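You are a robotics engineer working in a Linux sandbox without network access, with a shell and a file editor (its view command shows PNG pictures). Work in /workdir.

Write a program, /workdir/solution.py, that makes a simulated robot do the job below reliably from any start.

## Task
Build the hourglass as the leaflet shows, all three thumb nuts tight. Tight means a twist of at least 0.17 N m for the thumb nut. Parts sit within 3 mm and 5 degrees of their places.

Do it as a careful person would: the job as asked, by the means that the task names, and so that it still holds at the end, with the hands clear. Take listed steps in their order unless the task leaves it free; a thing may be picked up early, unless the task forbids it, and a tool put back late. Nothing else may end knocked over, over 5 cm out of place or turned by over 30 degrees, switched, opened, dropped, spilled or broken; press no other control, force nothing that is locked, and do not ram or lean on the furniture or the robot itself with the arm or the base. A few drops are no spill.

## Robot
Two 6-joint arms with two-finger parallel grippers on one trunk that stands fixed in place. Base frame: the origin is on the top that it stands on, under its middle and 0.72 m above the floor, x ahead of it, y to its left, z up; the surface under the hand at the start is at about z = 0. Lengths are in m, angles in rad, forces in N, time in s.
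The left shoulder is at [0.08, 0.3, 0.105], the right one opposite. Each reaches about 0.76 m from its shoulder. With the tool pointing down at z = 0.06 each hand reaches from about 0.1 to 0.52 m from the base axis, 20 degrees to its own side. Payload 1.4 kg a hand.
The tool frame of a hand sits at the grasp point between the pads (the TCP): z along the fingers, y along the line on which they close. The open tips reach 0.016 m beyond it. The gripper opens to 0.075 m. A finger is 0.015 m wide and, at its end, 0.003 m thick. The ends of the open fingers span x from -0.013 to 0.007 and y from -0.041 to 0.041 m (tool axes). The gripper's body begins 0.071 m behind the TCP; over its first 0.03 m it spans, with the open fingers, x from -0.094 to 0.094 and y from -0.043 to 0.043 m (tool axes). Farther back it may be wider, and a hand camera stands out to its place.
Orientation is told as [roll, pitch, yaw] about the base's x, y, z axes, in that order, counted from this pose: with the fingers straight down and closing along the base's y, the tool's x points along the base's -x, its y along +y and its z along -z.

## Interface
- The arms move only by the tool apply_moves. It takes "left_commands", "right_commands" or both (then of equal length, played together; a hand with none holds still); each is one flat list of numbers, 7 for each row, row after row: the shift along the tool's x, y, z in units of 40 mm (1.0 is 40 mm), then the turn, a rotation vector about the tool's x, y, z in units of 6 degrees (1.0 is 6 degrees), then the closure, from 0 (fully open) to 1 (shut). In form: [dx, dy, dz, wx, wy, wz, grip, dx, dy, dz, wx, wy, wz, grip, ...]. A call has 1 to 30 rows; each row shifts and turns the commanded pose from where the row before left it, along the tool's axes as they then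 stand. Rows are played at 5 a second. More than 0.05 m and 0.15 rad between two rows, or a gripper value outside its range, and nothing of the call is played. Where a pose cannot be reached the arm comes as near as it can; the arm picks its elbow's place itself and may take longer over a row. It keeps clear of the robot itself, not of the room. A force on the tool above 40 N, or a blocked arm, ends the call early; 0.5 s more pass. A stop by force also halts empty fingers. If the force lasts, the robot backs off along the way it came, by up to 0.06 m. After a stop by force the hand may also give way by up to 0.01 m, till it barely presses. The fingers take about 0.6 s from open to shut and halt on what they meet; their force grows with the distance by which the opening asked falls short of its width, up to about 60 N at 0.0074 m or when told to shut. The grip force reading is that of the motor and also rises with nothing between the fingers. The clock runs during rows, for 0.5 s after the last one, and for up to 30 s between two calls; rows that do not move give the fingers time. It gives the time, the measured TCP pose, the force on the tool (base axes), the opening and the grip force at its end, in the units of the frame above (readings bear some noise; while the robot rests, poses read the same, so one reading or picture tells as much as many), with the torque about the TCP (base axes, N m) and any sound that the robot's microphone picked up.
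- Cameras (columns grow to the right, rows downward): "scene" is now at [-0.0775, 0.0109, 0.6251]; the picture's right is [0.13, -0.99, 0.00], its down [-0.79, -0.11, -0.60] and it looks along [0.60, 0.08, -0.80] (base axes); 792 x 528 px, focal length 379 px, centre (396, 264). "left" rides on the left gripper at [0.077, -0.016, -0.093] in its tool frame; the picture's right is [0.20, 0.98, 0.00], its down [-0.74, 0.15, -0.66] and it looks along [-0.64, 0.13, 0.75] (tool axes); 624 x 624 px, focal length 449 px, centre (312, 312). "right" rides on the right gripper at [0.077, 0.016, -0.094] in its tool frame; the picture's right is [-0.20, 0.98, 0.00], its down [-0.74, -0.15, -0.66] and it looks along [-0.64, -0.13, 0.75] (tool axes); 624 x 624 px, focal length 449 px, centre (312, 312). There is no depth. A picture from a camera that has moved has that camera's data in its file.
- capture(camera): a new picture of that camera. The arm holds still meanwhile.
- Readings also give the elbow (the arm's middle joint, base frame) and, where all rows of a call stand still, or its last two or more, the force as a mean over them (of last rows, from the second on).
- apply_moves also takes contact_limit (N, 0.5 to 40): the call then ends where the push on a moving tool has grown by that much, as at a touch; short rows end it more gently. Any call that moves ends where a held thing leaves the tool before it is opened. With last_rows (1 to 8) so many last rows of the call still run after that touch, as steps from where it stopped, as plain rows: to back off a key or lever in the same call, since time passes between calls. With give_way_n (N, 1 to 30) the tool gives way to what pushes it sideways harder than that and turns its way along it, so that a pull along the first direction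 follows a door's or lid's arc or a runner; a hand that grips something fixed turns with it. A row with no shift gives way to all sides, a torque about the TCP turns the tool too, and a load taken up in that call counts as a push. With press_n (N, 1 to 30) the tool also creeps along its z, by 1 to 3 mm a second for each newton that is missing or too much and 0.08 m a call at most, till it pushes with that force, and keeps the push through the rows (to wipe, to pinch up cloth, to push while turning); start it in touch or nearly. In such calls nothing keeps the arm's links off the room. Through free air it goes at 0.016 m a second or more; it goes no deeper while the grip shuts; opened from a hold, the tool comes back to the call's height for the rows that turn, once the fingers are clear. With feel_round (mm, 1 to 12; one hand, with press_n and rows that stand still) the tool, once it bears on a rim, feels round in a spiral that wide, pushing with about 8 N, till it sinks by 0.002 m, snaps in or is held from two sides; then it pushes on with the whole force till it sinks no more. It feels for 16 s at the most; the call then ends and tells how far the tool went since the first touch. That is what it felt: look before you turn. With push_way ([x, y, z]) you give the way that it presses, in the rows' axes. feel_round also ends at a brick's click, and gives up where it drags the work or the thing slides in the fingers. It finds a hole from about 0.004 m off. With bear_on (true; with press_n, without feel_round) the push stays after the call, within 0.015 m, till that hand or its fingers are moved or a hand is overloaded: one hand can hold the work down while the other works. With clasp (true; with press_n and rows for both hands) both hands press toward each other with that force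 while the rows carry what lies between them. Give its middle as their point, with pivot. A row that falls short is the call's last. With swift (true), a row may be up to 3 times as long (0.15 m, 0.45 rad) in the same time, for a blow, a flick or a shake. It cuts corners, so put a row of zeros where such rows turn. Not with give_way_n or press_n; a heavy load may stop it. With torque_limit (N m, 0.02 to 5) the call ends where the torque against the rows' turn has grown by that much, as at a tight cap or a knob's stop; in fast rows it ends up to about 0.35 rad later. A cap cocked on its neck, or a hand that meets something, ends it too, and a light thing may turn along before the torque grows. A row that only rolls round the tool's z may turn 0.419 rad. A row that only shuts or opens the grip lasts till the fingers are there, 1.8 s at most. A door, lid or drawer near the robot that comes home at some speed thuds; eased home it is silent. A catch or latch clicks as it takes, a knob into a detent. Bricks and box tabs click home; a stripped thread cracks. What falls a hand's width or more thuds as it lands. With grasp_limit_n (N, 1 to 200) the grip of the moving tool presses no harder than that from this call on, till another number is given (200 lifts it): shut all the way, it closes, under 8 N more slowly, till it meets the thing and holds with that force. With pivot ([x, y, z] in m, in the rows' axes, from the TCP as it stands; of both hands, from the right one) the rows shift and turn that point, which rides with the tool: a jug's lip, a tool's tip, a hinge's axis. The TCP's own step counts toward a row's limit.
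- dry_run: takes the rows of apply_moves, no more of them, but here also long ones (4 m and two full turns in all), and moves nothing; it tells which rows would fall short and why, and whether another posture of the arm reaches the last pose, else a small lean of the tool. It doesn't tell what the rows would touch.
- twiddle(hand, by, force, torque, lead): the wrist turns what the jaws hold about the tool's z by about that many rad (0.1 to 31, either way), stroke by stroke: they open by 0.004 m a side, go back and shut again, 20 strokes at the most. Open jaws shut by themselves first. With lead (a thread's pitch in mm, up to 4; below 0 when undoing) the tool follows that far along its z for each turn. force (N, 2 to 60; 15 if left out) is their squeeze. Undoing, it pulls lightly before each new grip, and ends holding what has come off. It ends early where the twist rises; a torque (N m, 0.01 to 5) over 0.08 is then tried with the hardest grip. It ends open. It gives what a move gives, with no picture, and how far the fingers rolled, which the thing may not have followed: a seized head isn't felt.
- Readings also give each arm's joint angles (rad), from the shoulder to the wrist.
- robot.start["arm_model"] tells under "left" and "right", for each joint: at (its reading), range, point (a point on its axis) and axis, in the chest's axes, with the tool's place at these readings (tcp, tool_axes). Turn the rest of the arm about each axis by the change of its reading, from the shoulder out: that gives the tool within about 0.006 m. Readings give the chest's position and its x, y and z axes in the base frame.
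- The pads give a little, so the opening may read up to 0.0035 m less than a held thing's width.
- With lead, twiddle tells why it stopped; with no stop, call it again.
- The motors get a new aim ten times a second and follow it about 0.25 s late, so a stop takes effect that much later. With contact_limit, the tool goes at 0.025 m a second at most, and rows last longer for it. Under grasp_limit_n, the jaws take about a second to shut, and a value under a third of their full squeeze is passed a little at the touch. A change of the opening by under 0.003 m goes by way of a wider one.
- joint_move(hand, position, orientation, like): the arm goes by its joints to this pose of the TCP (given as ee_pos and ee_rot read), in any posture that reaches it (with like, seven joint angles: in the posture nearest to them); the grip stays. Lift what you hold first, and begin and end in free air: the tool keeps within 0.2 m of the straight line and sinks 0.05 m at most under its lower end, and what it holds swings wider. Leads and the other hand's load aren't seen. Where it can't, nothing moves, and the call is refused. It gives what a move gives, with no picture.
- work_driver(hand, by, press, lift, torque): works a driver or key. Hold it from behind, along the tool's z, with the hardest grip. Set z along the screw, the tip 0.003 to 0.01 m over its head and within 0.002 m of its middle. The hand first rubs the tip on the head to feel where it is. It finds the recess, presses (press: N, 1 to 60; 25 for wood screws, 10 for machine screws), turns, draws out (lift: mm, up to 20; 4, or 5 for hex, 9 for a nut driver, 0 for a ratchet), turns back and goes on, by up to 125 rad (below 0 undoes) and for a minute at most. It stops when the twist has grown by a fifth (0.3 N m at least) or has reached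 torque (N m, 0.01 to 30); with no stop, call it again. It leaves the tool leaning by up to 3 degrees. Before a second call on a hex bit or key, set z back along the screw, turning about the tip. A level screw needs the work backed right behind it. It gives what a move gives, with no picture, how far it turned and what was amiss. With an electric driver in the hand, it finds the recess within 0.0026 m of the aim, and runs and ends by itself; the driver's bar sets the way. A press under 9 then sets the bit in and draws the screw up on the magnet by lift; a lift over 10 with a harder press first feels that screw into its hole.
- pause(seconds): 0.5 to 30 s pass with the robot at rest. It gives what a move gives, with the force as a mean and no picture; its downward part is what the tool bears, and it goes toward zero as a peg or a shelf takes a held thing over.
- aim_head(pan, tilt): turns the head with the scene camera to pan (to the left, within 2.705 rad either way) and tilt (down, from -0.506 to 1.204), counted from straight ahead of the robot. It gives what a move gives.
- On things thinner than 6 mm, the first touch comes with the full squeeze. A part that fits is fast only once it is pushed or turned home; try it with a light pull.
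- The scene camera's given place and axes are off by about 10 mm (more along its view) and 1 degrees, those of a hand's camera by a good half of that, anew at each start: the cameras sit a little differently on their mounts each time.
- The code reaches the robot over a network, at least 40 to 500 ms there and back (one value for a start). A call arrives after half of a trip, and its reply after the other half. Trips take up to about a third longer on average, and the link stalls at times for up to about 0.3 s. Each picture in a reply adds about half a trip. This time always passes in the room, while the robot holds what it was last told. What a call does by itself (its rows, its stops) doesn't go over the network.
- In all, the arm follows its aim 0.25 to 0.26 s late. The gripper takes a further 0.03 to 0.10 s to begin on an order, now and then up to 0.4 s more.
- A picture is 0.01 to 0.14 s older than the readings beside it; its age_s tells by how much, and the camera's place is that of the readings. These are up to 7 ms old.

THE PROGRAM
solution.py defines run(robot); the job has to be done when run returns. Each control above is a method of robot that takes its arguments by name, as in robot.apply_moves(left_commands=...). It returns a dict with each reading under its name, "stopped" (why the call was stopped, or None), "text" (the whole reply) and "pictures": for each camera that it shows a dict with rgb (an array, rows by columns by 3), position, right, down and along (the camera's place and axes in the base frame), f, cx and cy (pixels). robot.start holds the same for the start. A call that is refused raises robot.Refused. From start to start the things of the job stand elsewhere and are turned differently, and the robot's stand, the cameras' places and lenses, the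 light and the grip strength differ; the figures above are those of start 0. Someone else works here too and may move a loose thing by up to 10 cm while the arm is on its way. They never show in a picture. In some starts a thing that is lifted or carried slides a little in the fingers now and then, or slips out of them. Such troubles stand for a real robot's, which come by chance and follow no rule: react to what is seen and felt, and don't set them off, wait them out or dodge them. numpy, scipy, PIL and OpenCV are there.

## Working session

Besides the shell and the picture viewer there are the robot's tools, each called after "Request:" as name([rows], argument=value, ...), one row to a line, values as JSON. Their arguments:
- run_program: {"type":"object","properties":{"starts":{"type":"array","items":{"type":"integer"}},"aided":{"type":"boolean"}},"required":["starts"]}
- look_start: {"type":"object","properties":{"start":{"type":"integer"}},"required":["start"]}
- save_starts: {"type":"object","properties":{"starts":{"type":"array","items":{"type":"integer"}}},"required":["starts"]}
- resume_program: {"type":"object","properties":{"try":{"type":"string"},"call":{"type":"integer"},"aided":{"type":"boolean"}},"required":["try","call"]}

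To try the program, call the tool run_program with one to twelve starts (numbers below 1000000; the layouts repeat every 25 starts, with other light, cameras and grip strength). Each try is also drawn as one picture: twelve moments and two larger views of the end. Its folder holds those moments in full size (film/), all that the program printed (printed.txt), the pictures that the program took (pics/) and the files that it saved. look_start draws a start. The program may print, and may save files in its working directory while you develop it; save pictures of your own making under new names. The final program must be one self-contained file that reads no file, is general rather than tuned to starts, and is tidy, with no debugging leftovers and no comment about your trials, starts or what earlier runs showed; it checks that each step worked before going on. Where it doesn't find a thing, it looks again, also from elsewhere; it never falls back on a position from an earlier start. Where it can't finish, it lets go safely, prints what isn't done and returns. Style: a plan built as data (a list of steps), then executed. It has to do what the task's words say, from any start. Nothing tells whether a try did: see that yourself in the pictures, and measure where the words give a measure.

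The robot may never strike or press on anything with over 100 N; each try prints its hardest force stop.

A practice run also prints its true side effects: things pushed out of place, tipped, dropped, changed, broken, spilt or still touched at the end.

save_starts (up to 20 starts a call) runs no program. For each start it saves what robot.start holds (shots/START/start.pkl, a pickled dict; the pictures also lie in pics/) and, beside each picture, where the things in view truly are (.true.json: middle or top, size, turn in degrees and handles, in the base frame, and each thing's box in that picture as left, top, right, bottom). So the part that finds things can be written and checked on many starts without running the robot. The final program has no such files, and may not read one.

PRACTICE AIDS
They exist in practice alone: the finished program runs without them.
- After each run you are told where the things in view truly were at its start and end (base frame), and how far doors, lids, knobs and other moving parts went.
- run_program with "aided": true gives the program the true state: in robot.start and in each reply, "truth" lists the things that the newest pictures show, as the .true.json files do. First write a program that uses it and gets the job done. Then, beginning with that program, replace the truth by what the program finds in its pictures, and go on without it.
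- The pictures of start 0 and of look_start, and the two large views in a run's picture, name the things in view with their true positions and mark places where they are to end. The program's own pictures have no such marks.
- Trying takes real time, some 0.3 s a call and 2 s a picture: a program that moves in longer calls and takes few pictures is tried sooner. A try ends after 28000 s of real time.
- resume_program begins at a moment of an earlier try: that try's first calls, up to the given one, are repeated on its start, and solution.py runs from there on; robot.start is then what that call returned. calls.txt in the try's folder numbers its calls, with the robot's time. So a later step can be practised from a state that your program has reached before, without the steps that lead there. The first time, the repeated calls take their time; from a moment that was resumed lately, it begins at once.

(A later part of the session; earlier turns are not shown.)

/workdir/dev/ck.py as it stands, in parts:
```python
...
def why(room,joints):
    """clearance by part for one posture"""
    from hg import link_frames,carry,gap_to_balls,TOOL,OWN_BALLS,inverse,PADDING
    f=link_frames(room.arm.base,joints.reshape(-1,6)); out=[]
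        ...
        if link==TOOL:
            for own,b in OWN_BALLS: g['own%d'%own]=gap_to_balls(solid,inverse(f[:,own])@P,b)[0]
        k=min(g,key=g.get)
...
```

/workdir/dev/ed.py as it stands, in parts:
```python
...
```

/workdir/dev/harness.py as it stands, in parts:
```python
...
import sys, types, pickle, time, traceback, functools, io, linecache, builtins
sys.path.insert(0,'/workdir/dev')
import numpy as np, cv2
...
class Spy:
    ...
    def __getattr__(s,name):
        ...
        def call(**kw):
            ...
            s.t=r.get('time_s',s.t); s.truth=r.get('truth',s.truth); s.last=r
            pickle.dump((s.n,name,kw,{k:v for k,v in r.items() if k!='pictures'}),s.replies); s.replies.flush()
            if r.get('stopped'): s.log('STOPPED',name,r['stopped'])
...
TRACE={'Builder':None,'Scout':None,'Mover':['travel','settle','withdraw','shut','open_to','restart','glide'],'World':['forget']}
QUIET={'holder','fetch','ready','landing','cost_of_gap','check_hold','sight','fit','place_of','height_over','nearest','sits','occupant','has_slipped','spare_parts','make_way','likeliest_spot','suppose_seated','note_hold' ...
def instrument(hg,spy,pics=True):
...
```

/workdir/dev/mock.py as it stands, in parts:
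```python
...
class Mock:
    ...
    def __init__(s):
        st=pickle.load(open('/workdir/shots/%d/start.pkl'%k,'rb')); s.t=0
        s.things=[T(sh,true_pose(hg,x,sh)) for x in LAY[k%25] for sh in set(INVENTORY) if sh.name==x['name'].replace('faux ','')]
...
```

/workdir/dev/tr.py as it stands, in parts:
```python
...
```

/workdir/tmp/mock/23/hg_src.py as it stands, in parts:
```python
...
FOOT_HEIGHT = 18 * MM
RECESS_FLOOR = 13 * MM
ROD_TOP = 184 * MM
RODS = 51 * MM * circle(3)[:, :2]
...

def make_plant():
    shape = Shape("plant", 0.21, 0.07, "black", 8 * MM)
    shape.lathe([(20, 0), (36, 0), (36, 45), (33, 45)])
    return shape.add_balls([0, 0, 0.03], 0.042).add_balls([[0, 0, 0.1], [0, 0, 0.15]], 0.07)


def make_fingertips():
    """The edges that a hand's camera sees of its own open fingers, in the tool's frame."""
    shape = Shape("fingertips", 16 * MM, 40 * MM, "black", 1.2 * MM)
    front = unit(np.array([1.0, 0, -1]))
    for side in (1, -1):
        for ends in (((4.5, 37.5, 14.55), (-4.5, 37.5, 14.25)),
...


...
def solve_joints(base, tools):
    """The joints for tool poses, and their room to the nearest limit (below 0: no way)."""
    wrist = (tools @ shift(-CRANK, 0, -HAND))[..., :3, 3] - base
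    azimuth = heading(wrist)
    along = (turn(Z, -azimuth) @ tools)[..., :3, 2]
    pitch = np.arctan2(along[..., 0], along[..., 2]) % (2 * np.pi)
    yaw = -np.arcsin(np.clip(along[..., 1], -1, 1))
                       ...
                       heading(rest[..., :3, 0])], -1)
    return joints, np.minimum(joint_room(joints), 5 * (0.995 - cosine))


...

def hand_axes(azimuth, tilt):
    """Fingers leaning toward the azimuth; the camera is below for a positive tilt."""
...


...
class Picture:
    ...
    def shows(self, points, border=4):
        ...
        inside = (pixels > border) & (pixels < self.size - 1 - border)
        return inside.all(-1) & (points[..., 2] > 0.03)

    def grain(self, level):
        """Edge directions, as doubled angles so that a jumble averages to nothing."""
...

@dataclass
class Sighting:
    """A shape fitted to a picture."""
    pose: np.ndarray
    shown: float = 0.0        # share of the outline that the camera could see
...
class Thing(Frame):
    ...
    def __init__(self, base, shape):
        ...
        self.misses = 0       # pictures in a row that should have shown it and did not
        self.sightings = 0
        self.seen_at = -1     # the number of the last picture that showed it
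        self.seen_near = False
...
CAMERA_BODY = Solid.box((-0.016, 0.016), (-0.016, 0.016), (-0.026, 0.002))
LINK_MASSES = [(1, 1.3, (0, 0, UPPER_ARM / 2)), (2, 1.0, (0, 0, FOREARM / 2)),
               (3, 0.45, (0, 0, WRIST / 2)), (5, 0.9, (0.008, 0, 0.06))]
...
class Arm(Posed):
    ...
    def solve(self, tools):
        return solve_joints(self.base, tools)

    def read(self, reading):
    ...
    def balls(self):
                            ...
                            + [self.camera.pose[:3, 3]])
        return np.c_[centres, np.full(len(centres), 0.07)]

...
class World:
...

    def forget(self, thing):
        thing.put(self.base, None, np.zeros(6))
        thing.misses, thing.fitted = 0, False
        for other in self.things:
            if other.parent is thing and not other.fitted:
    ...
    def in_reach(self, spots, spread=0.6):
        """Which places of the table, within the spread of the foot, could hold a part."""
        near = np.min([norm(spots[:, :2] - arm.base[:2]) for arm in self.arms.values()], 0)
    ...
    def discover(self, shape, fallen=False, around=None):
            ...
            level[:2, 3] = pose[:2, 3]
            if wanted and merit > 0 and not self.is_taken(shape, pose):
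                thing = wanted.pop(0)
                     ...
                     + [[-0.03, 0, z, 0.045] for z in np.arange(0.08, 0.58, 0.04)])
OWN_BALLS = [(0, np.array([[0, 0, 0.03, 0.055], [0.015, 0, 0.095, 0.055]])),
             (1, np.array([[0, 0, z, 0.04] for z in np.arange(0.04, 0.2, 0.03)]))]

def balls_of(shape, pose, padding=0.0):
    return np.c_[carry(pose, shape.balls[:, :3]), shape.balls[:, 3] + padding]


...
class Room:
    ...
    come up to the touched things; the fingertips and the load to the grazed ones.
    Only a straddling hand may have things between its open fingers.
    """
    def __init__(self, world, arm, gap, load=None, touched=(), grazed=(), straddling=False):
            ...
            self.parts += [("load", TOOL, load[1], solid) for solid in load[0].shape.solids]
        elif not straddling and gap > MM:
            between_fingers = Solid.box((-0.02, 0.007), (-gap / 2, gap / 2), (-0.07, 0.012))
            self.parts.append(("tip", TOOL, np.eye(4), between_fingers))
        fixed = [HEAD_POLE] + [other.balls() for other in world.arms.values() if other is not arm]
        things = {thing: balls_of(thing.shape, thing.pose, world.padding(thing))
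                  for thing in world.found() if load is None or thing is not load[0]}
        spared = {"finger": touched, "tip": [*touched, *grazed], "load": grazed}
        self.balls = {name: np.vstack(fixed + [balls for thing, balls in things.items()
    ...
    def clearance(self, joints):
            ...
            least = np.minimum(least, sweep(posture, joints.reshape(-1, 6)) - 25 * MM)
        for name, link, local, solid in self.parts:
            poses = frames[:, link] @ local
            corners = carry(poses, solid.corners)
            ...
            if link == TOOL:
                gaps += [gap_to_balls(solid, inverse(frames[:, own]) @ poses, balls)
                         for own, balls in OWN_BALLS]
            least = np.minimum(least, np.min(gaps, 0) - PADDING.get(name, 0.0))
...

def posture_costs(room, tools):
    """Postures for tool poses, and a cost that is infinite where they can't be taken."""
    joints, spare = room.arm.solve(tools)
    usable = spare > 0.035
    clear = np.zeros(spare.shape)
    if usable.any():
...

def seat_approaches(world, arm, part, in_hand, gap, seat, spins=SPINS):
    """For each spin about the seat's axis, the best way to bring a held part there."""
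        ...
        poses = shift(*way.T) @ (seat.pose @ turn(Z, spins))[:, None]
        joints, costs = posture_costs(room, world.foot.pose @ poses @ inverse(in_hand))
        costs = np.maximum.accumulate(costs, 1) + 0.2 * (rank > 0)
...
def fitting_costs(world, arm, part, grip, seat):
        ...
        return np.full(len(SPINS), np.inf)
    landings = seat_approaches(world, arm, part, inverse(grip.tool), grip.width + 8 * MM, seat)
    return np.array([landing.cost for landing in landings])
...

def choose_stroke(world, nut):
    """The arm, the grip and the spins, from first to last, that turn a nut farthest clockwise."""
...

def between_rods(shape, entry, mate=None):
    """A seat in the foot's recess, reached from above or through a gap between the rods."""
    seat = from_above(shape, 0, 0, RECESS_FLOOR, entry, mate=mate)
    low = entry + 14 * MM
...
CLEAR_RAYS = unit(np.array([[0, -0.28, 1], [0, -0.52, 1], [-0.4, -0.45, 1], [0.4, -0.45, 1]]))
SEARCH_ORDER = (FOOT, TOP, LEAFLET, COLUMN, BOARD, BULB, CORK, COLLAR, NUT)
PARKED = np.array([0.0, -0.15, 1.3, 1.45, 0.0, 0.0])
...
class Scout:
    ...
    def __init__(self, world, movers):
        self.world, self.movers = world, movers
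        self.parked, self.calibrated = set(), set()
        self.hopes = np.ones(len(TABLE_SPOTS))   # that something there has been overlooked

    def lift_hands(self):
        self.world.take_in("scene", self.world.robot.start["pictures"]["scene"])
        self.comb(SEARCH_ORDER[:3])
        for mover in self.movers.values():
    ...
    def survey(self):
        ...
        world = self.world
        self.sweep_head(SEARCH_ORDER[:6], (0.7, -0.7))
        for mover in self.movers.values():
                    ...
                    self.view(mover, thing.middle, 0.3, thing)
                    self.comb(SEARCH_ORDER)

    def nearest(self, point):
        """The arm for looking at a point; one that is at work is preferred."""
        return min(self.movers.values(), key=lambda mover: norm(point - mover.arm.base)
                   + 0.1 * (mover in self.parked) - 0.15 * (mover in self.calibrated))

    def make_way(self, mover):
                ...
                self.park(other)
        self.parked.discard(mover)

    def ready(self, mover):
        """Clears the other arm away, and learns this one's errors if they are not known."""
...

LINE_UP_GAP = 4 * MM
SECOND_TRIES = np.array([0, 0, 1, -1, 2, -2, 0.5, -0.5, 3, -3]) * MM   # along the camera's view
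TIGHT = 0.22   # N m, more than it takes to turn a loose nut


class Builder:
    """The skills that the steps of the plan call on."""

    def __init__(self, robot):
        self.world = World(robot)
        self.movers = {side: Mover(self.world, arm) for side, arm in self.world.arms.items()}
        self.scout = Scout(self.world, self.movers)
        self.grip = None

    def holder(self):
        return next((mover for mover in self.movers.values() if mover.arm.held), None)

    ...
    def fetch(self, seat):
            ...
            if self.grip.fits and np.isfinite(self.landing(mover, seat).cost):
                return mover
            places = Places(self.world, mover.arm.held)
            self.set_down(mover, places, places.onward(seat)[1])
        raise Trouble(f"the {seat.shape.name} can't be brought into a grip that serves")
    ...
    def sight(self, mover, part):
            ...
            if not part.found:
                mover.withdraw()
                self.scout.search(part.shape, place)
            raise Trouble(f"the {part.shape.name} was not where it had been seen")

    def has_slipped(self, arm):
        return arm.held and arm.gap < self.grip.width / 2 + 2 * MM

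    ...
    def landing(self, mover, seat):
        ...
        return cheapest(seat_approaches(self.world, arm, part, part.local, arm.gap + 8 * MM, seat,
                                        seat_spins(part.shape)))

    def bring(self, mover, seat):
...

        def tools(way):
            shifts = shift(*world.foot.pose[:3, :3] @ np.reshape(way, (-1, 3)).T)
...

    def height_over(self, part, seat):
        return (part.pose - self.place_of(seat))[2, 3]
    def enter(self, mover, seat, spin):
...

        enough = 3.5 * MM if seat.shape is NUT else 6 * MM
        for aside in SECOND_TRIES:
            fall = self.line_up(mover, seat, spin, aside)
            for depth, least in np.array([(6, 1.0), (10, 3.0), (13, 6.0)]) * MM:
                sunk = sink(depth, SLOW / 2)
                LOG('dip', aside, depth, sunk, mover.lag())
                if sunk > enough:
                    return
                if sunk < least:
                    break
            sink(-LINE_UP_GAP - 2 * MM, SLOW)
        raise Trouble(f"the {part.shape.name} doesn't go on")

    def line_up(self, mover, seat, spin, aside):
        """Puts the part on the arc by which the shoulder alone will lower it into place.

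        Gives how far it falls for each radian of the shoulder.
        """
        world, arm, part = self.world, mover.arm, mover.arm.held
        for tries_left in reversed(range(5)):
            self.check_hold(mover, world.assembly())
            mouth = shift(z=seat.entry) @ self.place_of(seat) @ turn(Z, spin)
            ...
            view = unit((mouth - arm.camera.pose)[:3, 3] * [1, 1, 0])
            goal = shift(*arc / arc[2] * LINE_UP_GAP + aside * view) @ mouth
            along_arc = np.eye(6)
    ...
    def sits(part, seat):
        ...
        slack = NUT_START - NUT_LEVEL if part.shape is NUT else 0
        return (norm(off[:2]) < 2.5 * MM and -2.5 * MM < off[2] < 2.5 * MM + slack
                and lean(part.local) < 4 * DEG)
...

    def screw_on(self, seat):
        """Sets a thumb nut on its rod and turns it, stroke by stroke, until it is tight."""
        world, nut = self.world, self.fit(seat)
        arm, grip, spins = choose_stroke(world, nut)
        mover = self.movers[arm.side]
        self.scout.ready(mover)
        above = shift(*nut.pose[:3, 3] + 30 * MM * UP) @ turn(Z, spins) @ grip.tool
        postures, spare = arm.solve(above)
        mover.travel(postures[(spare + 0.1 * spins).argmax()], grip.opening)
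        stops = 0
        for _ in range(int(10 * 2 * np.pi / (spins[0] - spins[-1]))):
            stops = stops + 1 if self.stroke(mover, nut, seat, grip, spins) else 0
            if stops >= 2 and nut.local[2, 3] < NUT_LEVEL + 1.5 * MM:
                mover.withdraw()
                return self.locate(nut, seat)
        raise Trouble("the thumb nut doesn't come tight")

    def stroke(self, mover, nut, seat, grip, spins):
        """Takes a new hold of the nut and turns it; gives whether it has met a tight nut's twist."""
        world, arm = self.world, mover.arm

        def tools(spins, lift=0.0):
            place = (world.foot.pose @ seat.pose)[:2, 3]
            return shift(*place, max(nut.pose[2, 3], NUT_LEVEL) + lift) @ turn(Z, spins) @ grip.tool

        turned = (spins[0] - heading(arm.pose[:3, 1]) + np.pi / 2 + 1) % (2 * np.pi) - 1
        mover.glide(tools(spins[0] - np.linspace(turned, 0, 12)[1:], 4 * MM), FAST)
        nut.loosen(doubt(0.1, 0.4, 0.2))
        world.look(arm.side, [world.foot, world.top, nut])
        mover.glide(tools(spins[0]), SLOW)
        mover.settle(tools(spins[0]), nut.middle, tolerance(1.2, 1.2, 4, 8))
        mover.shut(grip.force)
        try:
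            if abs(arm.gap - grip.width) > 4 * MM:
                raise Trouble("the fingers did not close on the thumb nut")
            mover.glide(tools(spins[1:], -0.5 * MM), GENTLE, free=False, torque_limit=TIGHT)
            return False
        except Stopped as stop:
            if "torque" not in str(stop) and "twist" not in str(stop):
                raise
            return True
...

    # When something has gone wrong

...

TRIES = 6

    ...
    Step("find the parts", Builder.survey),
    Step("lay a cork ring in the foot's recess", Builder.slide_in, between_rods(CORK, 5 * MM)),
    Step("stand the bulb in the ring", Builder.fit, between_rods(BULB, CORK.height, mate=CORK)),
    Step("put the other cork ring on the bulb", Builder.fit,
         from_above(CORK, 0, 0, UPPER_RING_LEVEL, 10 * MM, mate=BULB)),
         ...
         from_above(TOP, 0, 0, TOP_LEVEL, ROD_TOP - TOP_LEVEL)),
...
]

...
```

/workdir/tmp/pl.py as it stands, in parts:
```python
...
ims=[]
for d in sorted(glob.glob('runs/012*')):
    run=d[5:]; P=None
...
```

View /workdir/tmp/a.png

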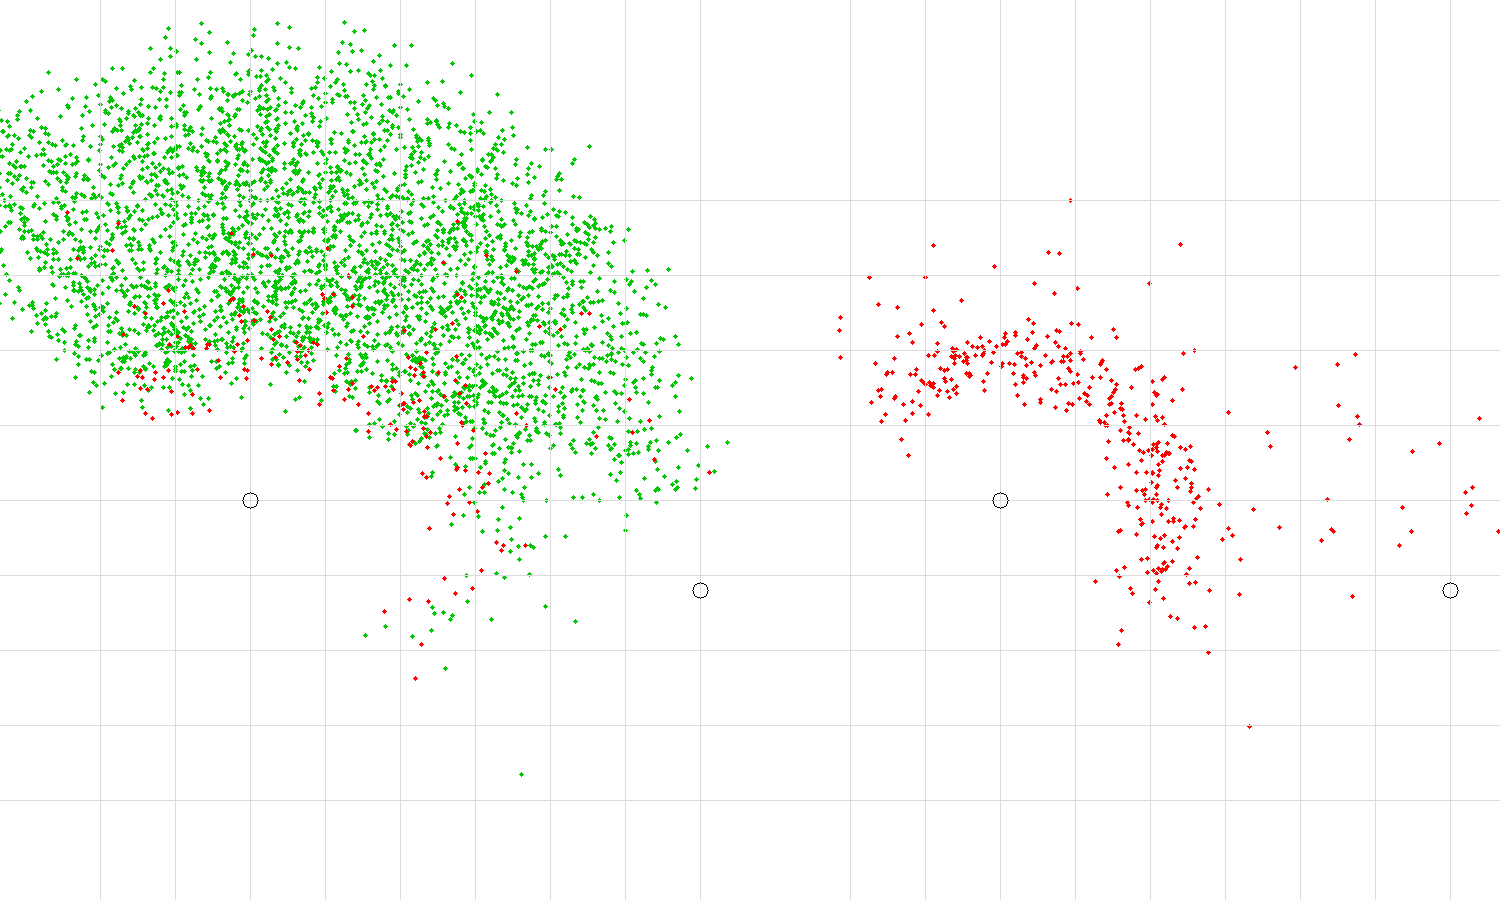

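```bash
cd /workdir; cat > tmp/sc3.py <<'E'
import sys,pickle,re,collections,time; sys.path.insert(0,'dev')
from ck import *; from hg import *
hit,free=pickle.load(open('tmp/selfc.pkl','rb'))
b=ck('runs/012_start1/ck/*_2.pkl'); arm=b.world.arms['left']; arm.camera.local=arm.mount
S=[(h[1],h[2],1) for h in hit]+[(h[0],h[2],0) for h in hit]+[(j,g,0) for j,g in free]
def pre(S):
    out=[]
    for gap in (.044,.075):
        J=np.array([j for j,g,y in S if g==gap]); Y=np.array([y for j,g,y in S if g==gap]); F=link_frames(arm.base,J)
        out.append((Y,[(name,link,solid,F[:,link]@local,inverse(F[:,0])@F[:,link]@local,inverse(F[:,1])@F[:,link]@local) for name,link,local,solid in arm.body(gap)],J,gap))
    return out
def clear(D,p):
    z0,r0,y1,z1,r1,y2,z2,r2,x3,z3,r3,r4,rp,rq,pc,pp=p/1000
    base=np.array([[0,0,z0,r0],[0,y1,z1,r1],[0,-y1,z1,r1],[0,y2,z2,r2],[0,-y2,z2,r2]])+[*arm.base,0]
    pole=np.array([[0,0,.02,rp]]+[[-.03,0,z,rq] for z in np.arange(.08,.58,.04)])
    own0=np.array([[x3,0,z3,r3]]); own1=np.array([[0,0,z,r4] for z in np.arange(.04,.2,.03)]); C=[];Ys=[]
    for Y,parts,J,gap in D:
        c=np.full(len(Y),.05)
        for name,link,solid,P,P0,P1 in parts:
            g=gap_to_balls(solid,P,pole)
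            if link==TOOL: g=np.min([g,gap_to_balls(solid,P,base),gap_to_balls(solid,P0,own0),gap_to_balls(solid,P1,own1)],0)
            c=np.minimum(c,g-{'camera':pc,'palm':pp}.get(name,0))
        C.append(c);Ys.append(Y)
    return np.concatenate(C)*1000,np.concatenate(Ys)
p=np.array([30,55,45,10,40,80,0,25,15,95,55,40,55,45,-8,-8.])
D=pre(S); c,Y=clear(D,p); order=[(j,g) for _,_,J,g in D for j in J]; S2=[(j,g,y) for (j,g),y,cc in zip(order,Y,c) if y or cc<22]; print(len(S2)); D=pre(S2)
def loss(p):
    c,Y=clear(D,p); return np.log1p(np.log1p(np.exp(np.where(Y,c,-c)/2))).sum()
best=loss(p); t=time.time(); rng=np.random.default_rng(0)
while time.time()-t<150:
    q=p+rng.normal(size=len(p))*(rng.random(len(p))<.2)*rng.choice([1.5,4,8]); l=loss(q)
    if l<best: p,best=q,l
c,Y=clear(D,p); print(best,p.round()); print('hit',np.percentile(c[Y==1],[0,10,50,80,90,95,98,100]).round(),'free',np.percentile(c[Y==0],[0,1,5,10]).round())
E
python3 tmp/sc3.py
```

```text
4541
1288.7759926959916 [ 18.  23.  20.  21.  45.  79.  24.  44.  17. 100.  50.  39.  54.  36. -11. -58.]
hit [-22.  -5.   3.  11.  14.  15.  17.  29.] free [-21.  -6.  -1.   1.]
```

```bash
cd /workdir; python3 - <<'E'
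src=open('tmp/sc3.py').read().split('def loss')[0].replace('p=np.array([30,55,45,10,40,80,0,25,15,95,55,40,55,45,-8,-8.])','p=np.array([18,23,20,21,45,79,24,44,17,100,50,39,54,36,-11,-8.])')
exec(src)
c,Y=clear(D,p); J=np.vstack([d[2] for d in D]); G=np.concatenate([[d[3]]*len(d[0]) for d in D])
idx=np.nonzero((Y==1)&(c>8))[0]; print(len(idx))
for i in idx[::7]:
    F=link_frames(arm.base,J[i]); print(round(c[i]),G[i],J[i].round(2),'tcp0',((inverse(F[0])@F[6])[:3,3]*1000).round(),'base in tool',(inverse(F[6])@[*arm.base[:2],.03,1])[:3].round(3))
E
```

```text
4465
245
9 0.044 [-1.49 -0.64  2.43  1.31  0.23 -1.76] tcp0 [132. -81.  97.] base in tool [-0.116  0.115  0.041]
11 0.044 [-1.54 -0.17  2.45  1.13 -0.36  0.9 ] tcp0 [115.  91.  49.] base in tool [-0.015 -0.147  0.013]
26 0.044 [-1.48  0.3   1.86  1.42 -0.15  0.3 ] tcp0 [197.  37.  76.] base in tool [ 0.135 -0.1    0.118]
9 0.044 [-1.53 -0.26  2.43  1.06 -0.1   0.85] tcp0 [137.  50.  39.] base in tool [ 0.051 -0.136  0.016]
16 0.044 [ 0.39 -0.62  2.39  1.4  -0.17 -1.68] tcp0 [118. -16.  86.] base in tool [-0.019  0.116  0.06 ]
12 0.044 [-0.06 -0.65  2.51  1.11  0.34  1.12] tcp0 [133. -18.  58.] base in tool [ 0.076 -0.114  0.   ]
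10 0.044 [-2.1  -0.44  2.42  1.21 -0.17  1.31] tcp0 [135.  70.  72.] base in tool [-0.041 -0.148  0.036]
16 0.044 [-1.22 -0.2   2.35  1.26 -0.17  0.54] tcp0 [106.  50.  63.] base in tool [ 0.049 -0.099  0.051]
14 0.044 [ 1.07 -0.17  2.47  1.01  0.09 -0.48] tcp0 [119. -35.  18.] base in tool [0.089 0.087 0.006]
9 0.044 [-1.46 -0.12  2.29  1.28  0.25 -0.66] tcp0 [123. -67.  72.] base in tool [0.032 0.13  0.059]
11 0.044 [-1.25 -0.1   2.34  1.28  0.36 -0.74] tcp0 [113. -86.  72.] base in tool [-0.007  0.142  0.044]
15 0.044 [ 0.12 -0.53  2.44  1.29  0.14  2.  ] tcp0 [140.  16.  63.] base in tool [-0.067 -0.121  0.044]
12 0.044 [ 0.61 -0.32  2.51  1.27  0.42 -0.91] tcp0 [ 81. -99.  70.] base in tool [-0.052  0.123  0.017]
16 0.044 [-1.26 -0.31  2.38  1.4  -0.3   0.72] tcp0 [82. 76. 90.] base in tool [-0.02  -0.112  0.057]
16 0.044 [-0.06 -0.4   2.59  1.09  0.29 -1.12] tcp0 [102. -85.  39.] base in tool [-0.035  0.128 -0.003]
13 0.044 [ 0.13 -0.54  2.6   1.05  0.1  -1.87] tcp0 [150. -58.  35.] base in tool [-0.1    0.126 -0.005]
14 0.044 [ 0.06 -0.3   2.44  1.32  0.35 -0.79] tcp0 [ 81. -87.  77.] base in tool [-0.032  0.118  0.036]
17 0.044 [-0.25 -0.52  2.51  1.19  0.18  1.77] tcp0 [136.  13.  44.] base in tool [-0.036 -0.131  0.02 ]
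14 0.044 [-1.29 -0.6   2.41  1.36  0.38 -1.46] tcp0 [ 111. -102.  110.] base in tool [-0.114  0.12   0.041]
12 0.044 [ 0.55 -0.61  2.45  1.28  0.09  1.39] tcp0 [117.  29.  70.] base in tool [-0.003 -0.12   0.041]
16 0.044 [-1.09 -0.43  2.55  1.    0.06  1.32] tcp0 [142.  32.  25.] base in tool [ 0.004 -0.146 -0.005]
8 0.044 [ 0.53 -0.6   2.51  1.22 -0.06 -1.4 ] tcp0 [118. -33.  55.] base in tool [-0.011  0.122  0.026]
18 0.044 [-1.08 -0.47  2.54  0.98  0.17  1.05] tcp0 [146.   9.  32.] base in tool [ 0.064 -0.131 -0.011]
14 0.044 [-0.74 -0.56  2.44  1.28  0.05  1.96] tcp0 [142.  32.  69.] base in tool [-0.081 -0.12   0.043]
13 0.044 [-1.48 -0.58  2.46  1.31 -0.17  1.3 ] tcp0 [105.  69.  79.] base in tool [-0.047 -0.12   0.042]
9 0.044 [-1.37 -0.28  2.45  1.1   0.26 -1.09] tcp0 [134. -80.  49.] base in tool [-0.016  0.155  0.015]
11 0.044 [-0.97 -0.56  2.41  1.43 -0.3   1.14] tcp0 [ 84.  88. 104.] base in tool [-0.069 -0.112  0.055]
10 0.044 [-1.32 -0.47  2.39  1.17 -0.15 -1.21] tcp0 [149. -16.  69.] base in tool [0.042 0.145 0.033]
10 0.044 [-1.21 -0.48  2.55  1.08  0.04  1.96] tcp0 [155.  34.  32.] base in tool [-0.09  -0.131  0.006]
12 0.044 [-0.28 -0.51  2.42  1.3  -0.11  0.99] tcp0 [101.  56.  77.] base in tool [ 0.002 -0.115  0.048]
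15 0.044 [-1.44 -0.27  2.52  0.93 -0.33  1.42] tcp0 [160.  95.  34.] base in tool [-0.068 -0.172 -0.019]
9 0.044 [ 0.42 -0.53  2.31  1.41  0.05 -0.83] tcp0 [ 97. -41. 104.] base in tool [0.031 0.099 0.076]
15 0.044 [-1.17  0.05  2.22  0.55  0.84  1.15] tcp0 [311. -98.  49.] base in tool [ 0.127 -0.273 -0.127]
8 0.075 [-0.91 -0.97  2.57  1.14 -0.29 -0.59] tcp0 [110.  25.  73.] base in tool [ 0.111  0.047 -0.011]
11 0.075 [-0.83 -0.75  2.67  0.53  0.14  0.17] tcp0 [212. -16.  60.] base in tool [ 0.179 -0.03  -0.114]
```

```bash
cd /workdir; python3 - <<'E'
src=open('tmp/sc3.py').read().replace('arm.body(gap)','arm.body(.075)').replace('<150','<100')
exec(src)
from tr import replies
import glob
# the three real refusals
for f in sorted(glob.glob('runs/012_start1/ck/16*_14.pkl'))[-1:]:
    bb=ck(f); a=bb.world.arms['left']
    for post in a.barred:
        j=post-(a.joints-a.motors); print(j, a.tool_at(j)[:3,3])
        for gap in (.044,.075):
            F=link_frames(arm.base,j[None]); DD=[(np.array([1]),[(name,link,solid,F[:,link]@local,inverse(F[:,0])@F[:,link]@local,inverse(F[:,1])@F[:,link]@local) for name,link,local,solid in arm.body(gap)],j,gap)]
            print(gap,clear(DD,p)[0])
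E
```

```text
5376
1026.5106549519983 [ 34.  46.  76.  21.  44.  74.  -1.   9.  15. 100.  48.  36.  52.  35.  -8. -18.]
hit [-15.  -5.   1.   4.   5.   7.  10.  27.] free [-14.  -4.  -0.   2.]
[-1.007 -0.471  2.548  1.096  0.588  1.582] [0.086 0.155 0.038]
0.044 [1.442]
0.075 [-13.754]
[-1.796 -0.475  2.544  1.103 -0.586 -1.679] [0.083 0.151 0.039]
0.044 [0.829]
0.075 [-8.12]
```

```bash
cd /workdir; cp -r src tmp/src_012; cat > tmp/e1.py <<'E'
import sys; sys.path.insert(0,'/workdir/dev')
from ed import *
# shapes
sub('20','''RECESS_FLOOR = 13 * MM
''','''RECESS_FLOOR, BULB_LEVEL = 13 * MM, 14 * MM
''')
cut('20','def make_plant():','def make_fingertips','''def make_plant():
    shape = Shape("plant", 0.21, 0.07, "leaf", 8 * MM)
    shape.lathe([(20, 0), (40, 0), (40, 50), (36, 50)], tinted=False)
    shape.lathe([(9, 55), (7, 105)])
    crown = [[out * 8 * MM + z * UP, out] for out in circle(8) for z in (0.15, 0.17)]
    shape.skin = np.vstack([shape.skin, crown])
    shape.pillar(40 * MM, 0, 50 * MM)
    return shape.add_balls([0, 0, 0.09], 0.03).add_balls([0, 0, 0.15], 0.075)


''')
# joint limits hold for the motors
sub('30','''    """The joints for tool poses, and their room to the nearest limit (below 0: no way)."""''',
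'''    """The joints for tool poses, and how far the arm is from its full stretch."""''')
cut('30','    return joints, np.minimum(joint_room','def hand_axes','''    return joints, 5 * (0.995 - cosine)


''')
sub('60','''        return solve_joints(self.base, tools)
''','''        """The joints for tool poses, and their room to the nearest limit (below 0: no way)."""
        joints, stretch = solve_joints(self.base, tools)
        motors = joints - self.errors[0]
        return joints, np.minimum(np.minimum(motors - LOWEST, HIGHEST - motors).min(-1), stretch)
''')
sub('60','''        return np.c_[centres, np.full(len(centres), 0.07)]''','''        return np.vstack([np.c_[centres, np.full(len(centres), 0.07)], BASE_BALLS + [*self.base, 0]])''')
sub('60','''LINK_MASSES =''','''BASE_BALLS = np.array([[0, 0, 0.034, 0.053], [0, 0.076, 0.021, 0.05], [0, -0.076, 0.021, 0.05]])
LINK_MASSES =''')
# room
cut('80','OWN_BALLS = [','\n\ndef balls_of','''SHOULDER_BALLS = np.array([[0.015, 0, 0.1, 0.054]])
UPPER_ARM_BALLS = np.array([[0, 0, z, 0.04] for z in np.arange(0.04, 0.2, 0.03)])
''')
sub('80','''        elif not straddling and gap > MM:''','''        elif not (straddling or self.landing) and gap > MM:''')
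sub('80','''    Only a straddling hand may have things between its open fingers.''','''    Only such a hand, or a straddling one, may have things between its open fingers.''')
sub('80','''        fixed = [HEAD_POLE] + [other.balls() for other in world.arms.values() if other is not arm]
''','''        fixed = [HEAD_POLE] + [other.balls() for other in world.arms.values() if other is not arm]
        fixed += [balls_of(thing.shape, thing.missed_at) for thing in world.things
                  if not thing.found and thing.missed_at is not None]
''')
sub('80','''                gaps += [gap_to_balls(solid, inverse(frames[:, own]) @ poses, balls)
                         for own, balls in OWN_BALLS]''','''                gaps += [gap_to_balls(solid, into @ poses, balls) for into, balls in own]''')
sub('80','''        for name, link, local, solid in self.parts:
            poses''','''        own = [(shift(*-self.arm.base), BASE_BALLS), (inverse(frames[:, 0]), SHOULDER_BALLS),
               (inverse(frames[:, 1]), UPPER_ARM_BALLS)]
        for name, link, local, solid in self.parts:
            poses''')
# things that have gone missing keep their room
sub('50','''        self.sightings = 0
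''','''        self.missed_at = None   # where it stood before it was lost from sight
        self.sightings = 0
''')
sub('70','''    def forget(self, thing):
''','''    def forget(self, thing):
        stood = thing.found and thing.parent is self.base and thing.sightings > 2
        thing.missed_at = thing.pose if stood else None
''')
sub('70','''        return inside

    def is_taken''','''        if self.plant.found and self.foot.found:
            parts = [thing.middle for thing in self.found() if thing.shape not in SCENERY]
            away = unit((self.plant.middle - np.mean(parts, 0))[:2])
            inside &= (spots[:, :2] - self.plant.middle[:2]) @ away < 0.07
        return inside

    def is_taken''')
sub('70','''        """Which places of the table, within the spread of the foot, could hold a part."""''',
'''        """Which places, within the spread of the foot, could hold a part.

        What lies beyond the plant belongs to the next workplace.
        """''')
sub('70','''            if wanted and merit > 0 and not self.is_taken(shape, pose):''','''            if (wanted and merit > 0 and not self.is_taken(shape, pose)
                    and self.in_reach(pose[None, :3, 3], np.inf)[0]):''')
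sub('90','(FOOT, TOP, LEAFLET, COLUMN, BOARD, BULB, CORK, COLLAR, NUT)','(FOOT, TOP, LEAFLET, PLANT, COLUMN, BOARD, BULB, CORK, COLLAR, NUT)')
sub('90','SEARCH_ORDER[:3]','SEARCH_ORDER[:4]')
sub('90','SEARCH_ORDER[:6]','SEARCH_ORDER[:7]')
sub('90','''                    self.comb(SEARCH_ORDER)

    def nearest''','''                    self.comb(SEARCH_ORDER)
        for thing in world.things:
            if not thing.found and thing.shape not in SCENERY:
                with contextlib.suppress(Trouble):
                    self.search(thing.shape)

    def nearest''')
# grasps
sub('85','''def posture_costs(room, tools):
    """Postures for tool poses, and a cost that is infinite where they can't be taken."""
    joints, spare = room.arm.solve(tools)
    usable = spare > 0.035
''','''def posture_costs(room, tools, reserve=0.0):
    """Postures for tool poses, and a cost that is infinite where they can't be taken.

    The reserve is an angle to keep from the joints' limits for what is not known yet.
    """
    joints, spare = room.arm.solve(tools)
    spare = spare - reserve
    usable = spare > 0.03
''')
sub('85','''def seat_approaches(world, arm, part, in_hand, gap, seat, spins=SPINS):''','''def seat_approaches(world, arm, part, in_hand, gap, seat, spins, reserve):''')
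sub('85','world.foot.pose @ poses @ inverse(in_hand))','world.foot.pose @ poses @ inverse(in_hand), reserve)')
sub('85','''    landings = seat_approaches(world, arm, part, inverse(grip.tool), grip.width + 8 * MM, seat)''',
'''    landings = seat_approaches(world, arm, part, inverse(grip.tool), grip.width + 8 * MM, seat,
                               SPINS, 0.03)''')
sub('85','''def between_rods(shape, entry, mate=None):''','''def between_rods(shape, z, entry, mate=None):''')
sub('85','''from_above(shape, 0, 0, RECESS_FLOOR, entry, mate=mate)''','''from_above(shape, 0, 0, z, entry, mate=mate)''')
sub('85','''def choose_stroke(world, nut):''','''def choose_stroke(world, nut):''')
# skills
cut('92','LINE_UP_GAP = 4','\n\nclass Builder','''LINE_UP_GAP = 4 * MM
# Where to aim when a part has not gone on, along and across the camera's view.
SECOND_TRIES = np.array([(0, 0), (1, 0), (-1, 0), (2, 0), (-2, 0), (0.5, 1), (0.5, -1), (-1, 1),
                         (-1, -1), (3, 0), (-3, 0), (2, 1), (2, -1)]) * MM


@dataclass
class Turning:
    """How a nut is turned: the fingers' squeeze, their pace, and the twist that stops them."""
    force: float
    pace: float
    torque: float


RUN_DOWN, TIGHTEN = Turning(20, GENTLE, 0.22), Turning(45, 4 * MM, 0.26)
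''')
sub('92','''                return mover
            places = Places''','''                return mover
            self.grip.penalty += self.grip.fits
            places = Places''')
sub('92','''        mover.withdraw()
        self.sight(mover, part)

    # Putting''','''        mover.withdraw()
        self.scout.view(mover, part.middle, 0.25, part)
        self.sight(mover, part)

    # Putting''')
sub('92','''            raise Trouble(f"the {part.shape.name} was not where it had been seen")

    def has_slipped''','''            raise Trouble(f"the {part.shape.name} was not where it had been seen")
        self.scout.comb(SEARCH_ORDER)

    def has_slipped''')
sub('92','''                                        seat_spins(part.shape)))''','''                                        seat_spins(part.shape), -0.02))''')
cut('92','        def tools(way):','    def height_over','''        def tools(way, place):
            shifts = shift(*world.foot.pose[:3, :3] @ np.reshape(way, (-1, 3)).T)
            return shifts @ place @ turn(Z, approach.spin) @ inverse(part.local)

        over = seat.entry + LINE_UP_GAP
        before = approach.way[approach.way[:, 2] > over + 3 * MM]
        mover.glide(tools(np.vstack([before, UP * (over + MM)]), self.place_of(seat)), GENTLE / 2)
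        if seat.entry:
            self.enter(mover, seat, approach.spin)
        end = approach.way[-1] + UP * MM
        for lift in () if seat.shape is NUT else (0.0, 4 * MM, 4 * MM):
            place = world.foot.pose @ seat.pose
            if seat.entry and not seat.slides:
                goal = tools(UP * (self.height_over(part, seat) + lift), place)[0]
                mover.settle(goal, part.pose[:3, 3], tolerance(0.7, 2, 2, 1 + 20 * bool(seat.mate)))
            if self.height_over(part, seat) > end[2] + 1.5 * MM:
                mover.glide(tools(end, place), GENTLE / 2, free=False)
            if seat.shape is not TOP:
                break
            self.check_hold(mover, world.assembly())
            if self.height_over(part, seat) < 6 * MM:
                break

''')
cut('92','        enough = 3.5 * MM','    def line_up','''        enough = 3.5 * MM if seat.shape is NUT else 6 * MM
        for aside in SECOND_TRIES:
            fall = self.line_up(mover, seat, spin, aside)
            for depth, least in np.array([(6, 1.0), (10, 3.0), (13, 6.0)]) * MM:
                sunk = sink(depth, SLOW / 2)
                LOG('dip', aside, depth, sunk, mover.lag())
                if sunk > enough and self.is_on(mover, seat, enough - 1.5 * MM):
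                    return
                if not least < sunk < enough:
                    break
            sink(-LINE_UP_GAP - 2 * MM, SLOW)
        raise Trouble(f"the {part.shape.name} doesn't go on")

    def is_on(self, mover, seat, depth):
        """Looks whether the held part has gone on so deep, and not slid in the fingers or past."""
        self.check_hold(mover, self.world.assembly())
        off = (mover.arm.held.pose - self.place_of(seat))[:3, 3]
        LOG('is_on', off * 1000, (seat.entry - off[2]) * 1000)
        return off[2] < seat.entry - depth and norm(off[:2]) < 5 * MM

''')
sub('92','''            goal = shift(*arc / arc[2] * LINE_UP_GAP + aside * view) @ mouth''','''            goal = shift(*arc / arc[2] * LINE_UP_GAP + aside @ [view, cross(UP, view)]) @ mouth''')
sub('92','''        return (norm(off[:2]) < 2.5 * MM and -2.5''','''        return (norm(off[:2]) < 2.8 * MM and -2.5''')
cut('92','    def screw_on(self, seat):','    # When something has gone wrong','''    def screw_on(self, seat):
        """Sets a thumb nut on its rod and turns it down to the top."""
        nut = self.fit(seat)
        for stopped_after in self.strokes(nut, seat, RUN_DOWN, turns=8):
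            if nut.local[2, 3] < NUT_LEVEL + (MM if stopped_after is None else 2 * MM):
                break
        self.scout.at_work.withdraw()
        self.locate(nut, seat)
        if nut.local[2, 3] > NUT_LEVEL + 3 * MM:
            raise Trouble("the thumb nut doesn't run down its thread")

    def tighten(self, seat):
        """Turns a nut with a hard grip until it twice in a row resists the twist at once."""
        nut, firm = self.fit(seat), 0
        for stopped_after in self.strokes(nut, seat, TIGHTEN, turns=4):
            firm = firm + 1 if stopped_after is not None and stopped_after < 25 * DEG else 0
            if firm == 2:
                self.scout.at_work.withdraw()
                return self.locate(nut, seat)
        raise Trouble("the thumb nut doesn't come tight")

    def strokes(self, nut, seat, turning, turns):
        """Turns a nut clockwise, with a new hold for each stroke.

        Yields the angle at which the twist has ended each stroke, or None if it has not.
        """
        world = self.world
        arm, grip, spins = choose_stroke(world, nut)
        mover = self.movers[arm.side]
        self.scout.ready(mover)

        def tools(spins, lift=0.0):
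            place = (world.foot.pose @ seat.pose)[:2, 3]
            return shift(*place, max(nut.pose[2, 3], NUT_LEVEL) + lift) @ turn(Z, spins) @ grip.tool

        def turned():
            return wrap(spins[0] - heading(arm.pose[:3, 1]) + np.pi / 2 - 2) + 2

        postures, spare = arm.solve(tools(spins, 30 * MM))
        mover.travel(postures[(spare + 0.1 * spins).argmax()], grip.opening)
        for _ in range(int(turns * 2 * np.pi / (spins[0] - spins[-1]))):
            mover.glide(tools(spins[0] - np.linspace(turned(), 0, 12)[1:], 4 * MM), FAST)
            nut.loosen(doubt(0.1, 0.4, 0.2))
            world.look(arm.side, [world.foot, world.top, nut])
            mover.glide(tools(spins[0]), SLOW)
            mover.settle(tools(spins[0]), nut.middle, tolerance(1.2, 1.2, 4, 8))
            mover.shut(turning.force)
            before, stopped_after = turned(), None
            try:
                if abs(arm.gap - grip.width) > 4 * MM:
                    raise Trouble("the fingers did not close on the thumb nut")
                mover.glide(tools(spins[1:], -0.5 * MM), turning.pace, free=False,
                            torque_limit=turning.torque)
            except Stopped as stop:
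                if "torque" in str(stop):
                    stopped_after = turned() - before
                elif "left the tool" not in str(stop):
                    raise
            finally:
                LOG('stroke', nut.local[2, 3], np.degrees(turned() - before), stopped_after is not None, mover.lag(), np.array(mover.reading[arm.side + "_ft_torque"]), np.array(mover.reading[arm.side + "_wrist_force"]), arm.gap)
                mover.open_to(grip.opening)
            yield stopped_after

''')
sub('90','''        self.parked.discard(mover)
''','''        self.parked.discard(mover)
        self.at_work = mover
''')
sub('90','''        self.parked, self.calibrated = set(), set()
''','''        self.parked, self.calibrated, self.at_work = set(), set(), None
''')
cut('95','TRIES = 6','\n\n\n@dataclass','TRIES = 9')
sub('95','''Builder.slide_in, between_rods(CORK, 5 * MM)),''','''Builder.slide_in,
         between_rods(CORK, RECESS_FLOOR, 5 * MM)),''')
sub('95','''Builder.fit, between_rods(BULB, CORK.height, mate=CORK)),''','''Builder.fit,
         between_rods(BULB, BULB_LEVEL, 11 * MM, mate=CORK)),''')
sub('95','''    *for_each_rod("screw a thumb nut tight on rod", Builder.screw_on, NUT, NUT_LEVEL),
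''','''    *for_each_rod("screw a thumb nut onto rod", Builder.screw_on, NUT, NUT_LEVEL),
    *for_each_rod("tighten the thumb nut on rod", Builder.tighten, NUT, NUT_LEVEL),
''')
E
python3 tmp/e1.py && python3 - <<'E'
import re
s=open('/workdir/dev/ck.py').read()
s=s.replace("TOOL,OWN_BALLS,inverse,PADDING","TOOL,inverse,PADDING,BASE_BALLS,SHOULDER_BALLS,UPPER_ARM_BALLS,shift").replace("for own,b in OWN_BALLS: g['own%d'%own]=gap_to_balls(solid,inverse(f[:,own])@P,b)[0]","for own,(I,b) in enumerate([(shift(*-room.arm.base),BASE_BALLS),(inverse(f[:,0]),SHOULDER_BALLS),(inverse(f[:,1]),UPPER_ARM_BALLS)]): g['own%d'%own]=gap_to_balls(solid,I@P,b)[0]")
open('/workdir/dev/ck.py','w').write(s)
s=open('/workdir/dev/harness.py').read().replace("'comb','park'}","'comb','park','is_on','strokes'}"); open('/workdir/dev/harness.py','w').write(s)
E
cat > tmp/pl2.py <<'E'
import sys,glob,os,time,pickle; sys.path.insert(0,'dev')
from st import *; from hg import *
for d in sorted(glob.glob('runs/012*')):
    run=d[5:]; P=None; out=[]
    for n,name,kw,r in replies(run):
        for t in r.get('truth',[]):
            if 'plant' in t['name'] and 'liner' not in t['name'] and P is None: P=np.array(t['centre'])
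    for f in sorted(glob.glob(d+'/st/*.pkl'))[:9]:
        n=int(f[-8:-4]); w=state(run,n); 
        for t in w.things: t.missed_at=None
        c=time.process_time(); S=[]; acc=World.accept
        w.accept=lambda t,s:(S.append(s),acc(w,t,s))
        w.discover(PLANT); out.append('%d:%s'%(n,'-' if not w.plant.found else '%s s%.2f t%.2f'%(((w.plant.middle-(0 if P is None else P))[:2]*1000).round(),S[0].support,S[0].tint)))
    print(run,*out,'%.1f'%(time.process_time()-c))
for k in range(25):
    st=pickle.load(open('shots/%d/start.pkl'%k,'rb')); w=World(type('R',(),{'start':st})); w.take_in('scene',st['pictures']['scene']); w.discover(PLANT)
    print(k,w.plant.found and w.plant.middle[:2],end='; ')
E
python3 tmp/pl2.py
```

```text
012_start1 0:[-27. -21.] s0.57 t0.77 6:- 8:- 14:- 16:[-1. -8.] s0.57 t0.82 18:- 21:- 24:[ -9. -12.] s0.56 t0.74 27:- 0.0
012_start10 0:- 6:- 8:- 14:- 16:[ -1. -12.] s0.64 t0.70 18:[ -0. -10.] s0.60 t0.73 21:- 24:[-36. -42.] s0.64 t0.72 29:- 0.0
012_start11 0:- 6:- 8:- 14:- 16:[-3. -9.] s0.61 t0.77 18:[-1. -7.] s0.65 t0.79 21:- 24:- 27:- 0.2
012_start13 0:[ 12. -15.] s0.60 t0.79 6:[  7. -10.] s0.60 t0.78 8:- 14:- 16:[  3. -11.] s0.60 t0.83 18:[  3. -13.] s0.59 t0.78 21:- 24:[-34. -44.] s0.65 t0.70 29:- 0.0
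012_start19 0:- 6:[ 0. -7.] s0.60 t0.75 8:- 14:- 16:[-2. -5.] s0.62 t0.69 18:[-3. -5.] s0.63 t0.65 21:- 24:[ 1. -1.] s0.63 t0.55 29:- 0.0
012_start23 0:- 6:- 8:- 14:- 16:[774. 525.] s0.67 t0.74 18:[776. 525.] s0.72 t0.85 21:- 24:- 29:- 0.0
012_start4 0:- 6:- 8:- 14:- 16:[-4. -9.] s0.58 t0.79 18:[-4. -9.] s0.61 t0.80 21:- 24:[-26.   1.] s0.59 t0.67 27:- 0.0
012_start5 0:- 6:- 8:- 14:- 16:[-1. -1.] s0.61 t0.82 18:[ 0. -2.] s0.60 t0.87 21:- 24:- 27:- 0.6
0 False; 1 [0.677 0.506]; 2 False; 3 False; 4 False; 5 False; 6 False; 7 False; 8 False; 9 [0.717 0.497]; 10 False; 11 False; 12 False; 13 [0.716 0.512]; 14 False; 15 [0.753 0.547]; 16 False; 17 [0.761 0.509]; 18 False; 19 False; 20 False; 21 False; 22 False; 23 False; 24 False; 
```

```bash
cd /workdir; cat > tmp/pl3.py <<'E'
import sys,glob,os,time,pickle; sys.path.insert(0,'dev')
from st import *; from hg import *
import hg
W=[]
for run,n in (('012_start10',18),('012_start11',18),('012_start13',16),('012_start23',18),('012_start5',18),('012_start4',16),('012_start10',24),('012_start13',24)):
    w=state(run,n); 
    for t in w.things: t.missed_at=None
    w.discover(PLANT); W.append(w)
for R in (38,41,43,45):
  for H in (42,46,50,55):
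    sh=Shape('p',.21,.07,'leaf',8*MM).lathe([(20,0),(R,0),(R,H),(R-4,H)],tinted=False); sh.skin=PLANT.skin
    out=[]
    for w in W:
        A=twist_axes(inverse(w.camera.pose))*doubt(12,4,1)
        out.append(w.matcher(sh,w.plant).fit(w.plant.pose_in(w.camera),A@A.T).support)
    print(R,H,np.round(out,2),round(np.mean(out),2))
E
python3 tmp/pl3.py
```

```text
38 42 [0.46 0.53 0.5  0.43 0.5  0.47 0.43 0.42] 0.47
38 46 [0.44 0.54 0.49 0.51 0.64 0.49 0.48 0.49] 0.51
38 50 [0.52 0.57 0.47 0.58 0.6  0.48 0.49 0.57] 0.54
38 55 [0.52 0.54 0.51 0.59 0.65 0.53 0.48 0.47] 0.53
41 42 [0.48 0.6  0.53 0.53 0.55 0.46 0.52 0.46] 0.52
41 46 [0.45 0.55 0.52 0.63 0.55 0.49 0.6  0.55] 0.54
41 50 [0.52 0.45 0.54 0.66 0.59 0.56 0.63 0.63] 0.57
41 55 [0.58 0.53 0.58 0.68 0.68 0.54 0.6  0.52] 0.59
43 42 [0.55 0.56 0.57 0.55 0.54 0.5  0.54 0.54] 0.54
43 46 [0.58 0.59 0.58 0.61 0.56 0.54 0.59 0.6 ] 0.58
43 50 [0.6  0.54 0.6  0.71 0.69 0.64 0.63 0.66] 0.63
43 55 [0.65 0.56 0.6  0.68 0.66 0.66 0.56 0.51] 0.61
45 42 [0.57 0.61 0.62 0.56 0.57 0.54 0.51 0.51] 0.56
45 46 [0.6  0.52 0.64 0.59 0.6  0.59 0.53 0.58] 0.58
45 50 [0.68 0.63 0.64 0.67 0.65 0.68 0.64 0.63] 0.65
45 55 [0.65 0.68 0.66 0.66 0.66 0.7  0.5  0.51] 0.63
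```

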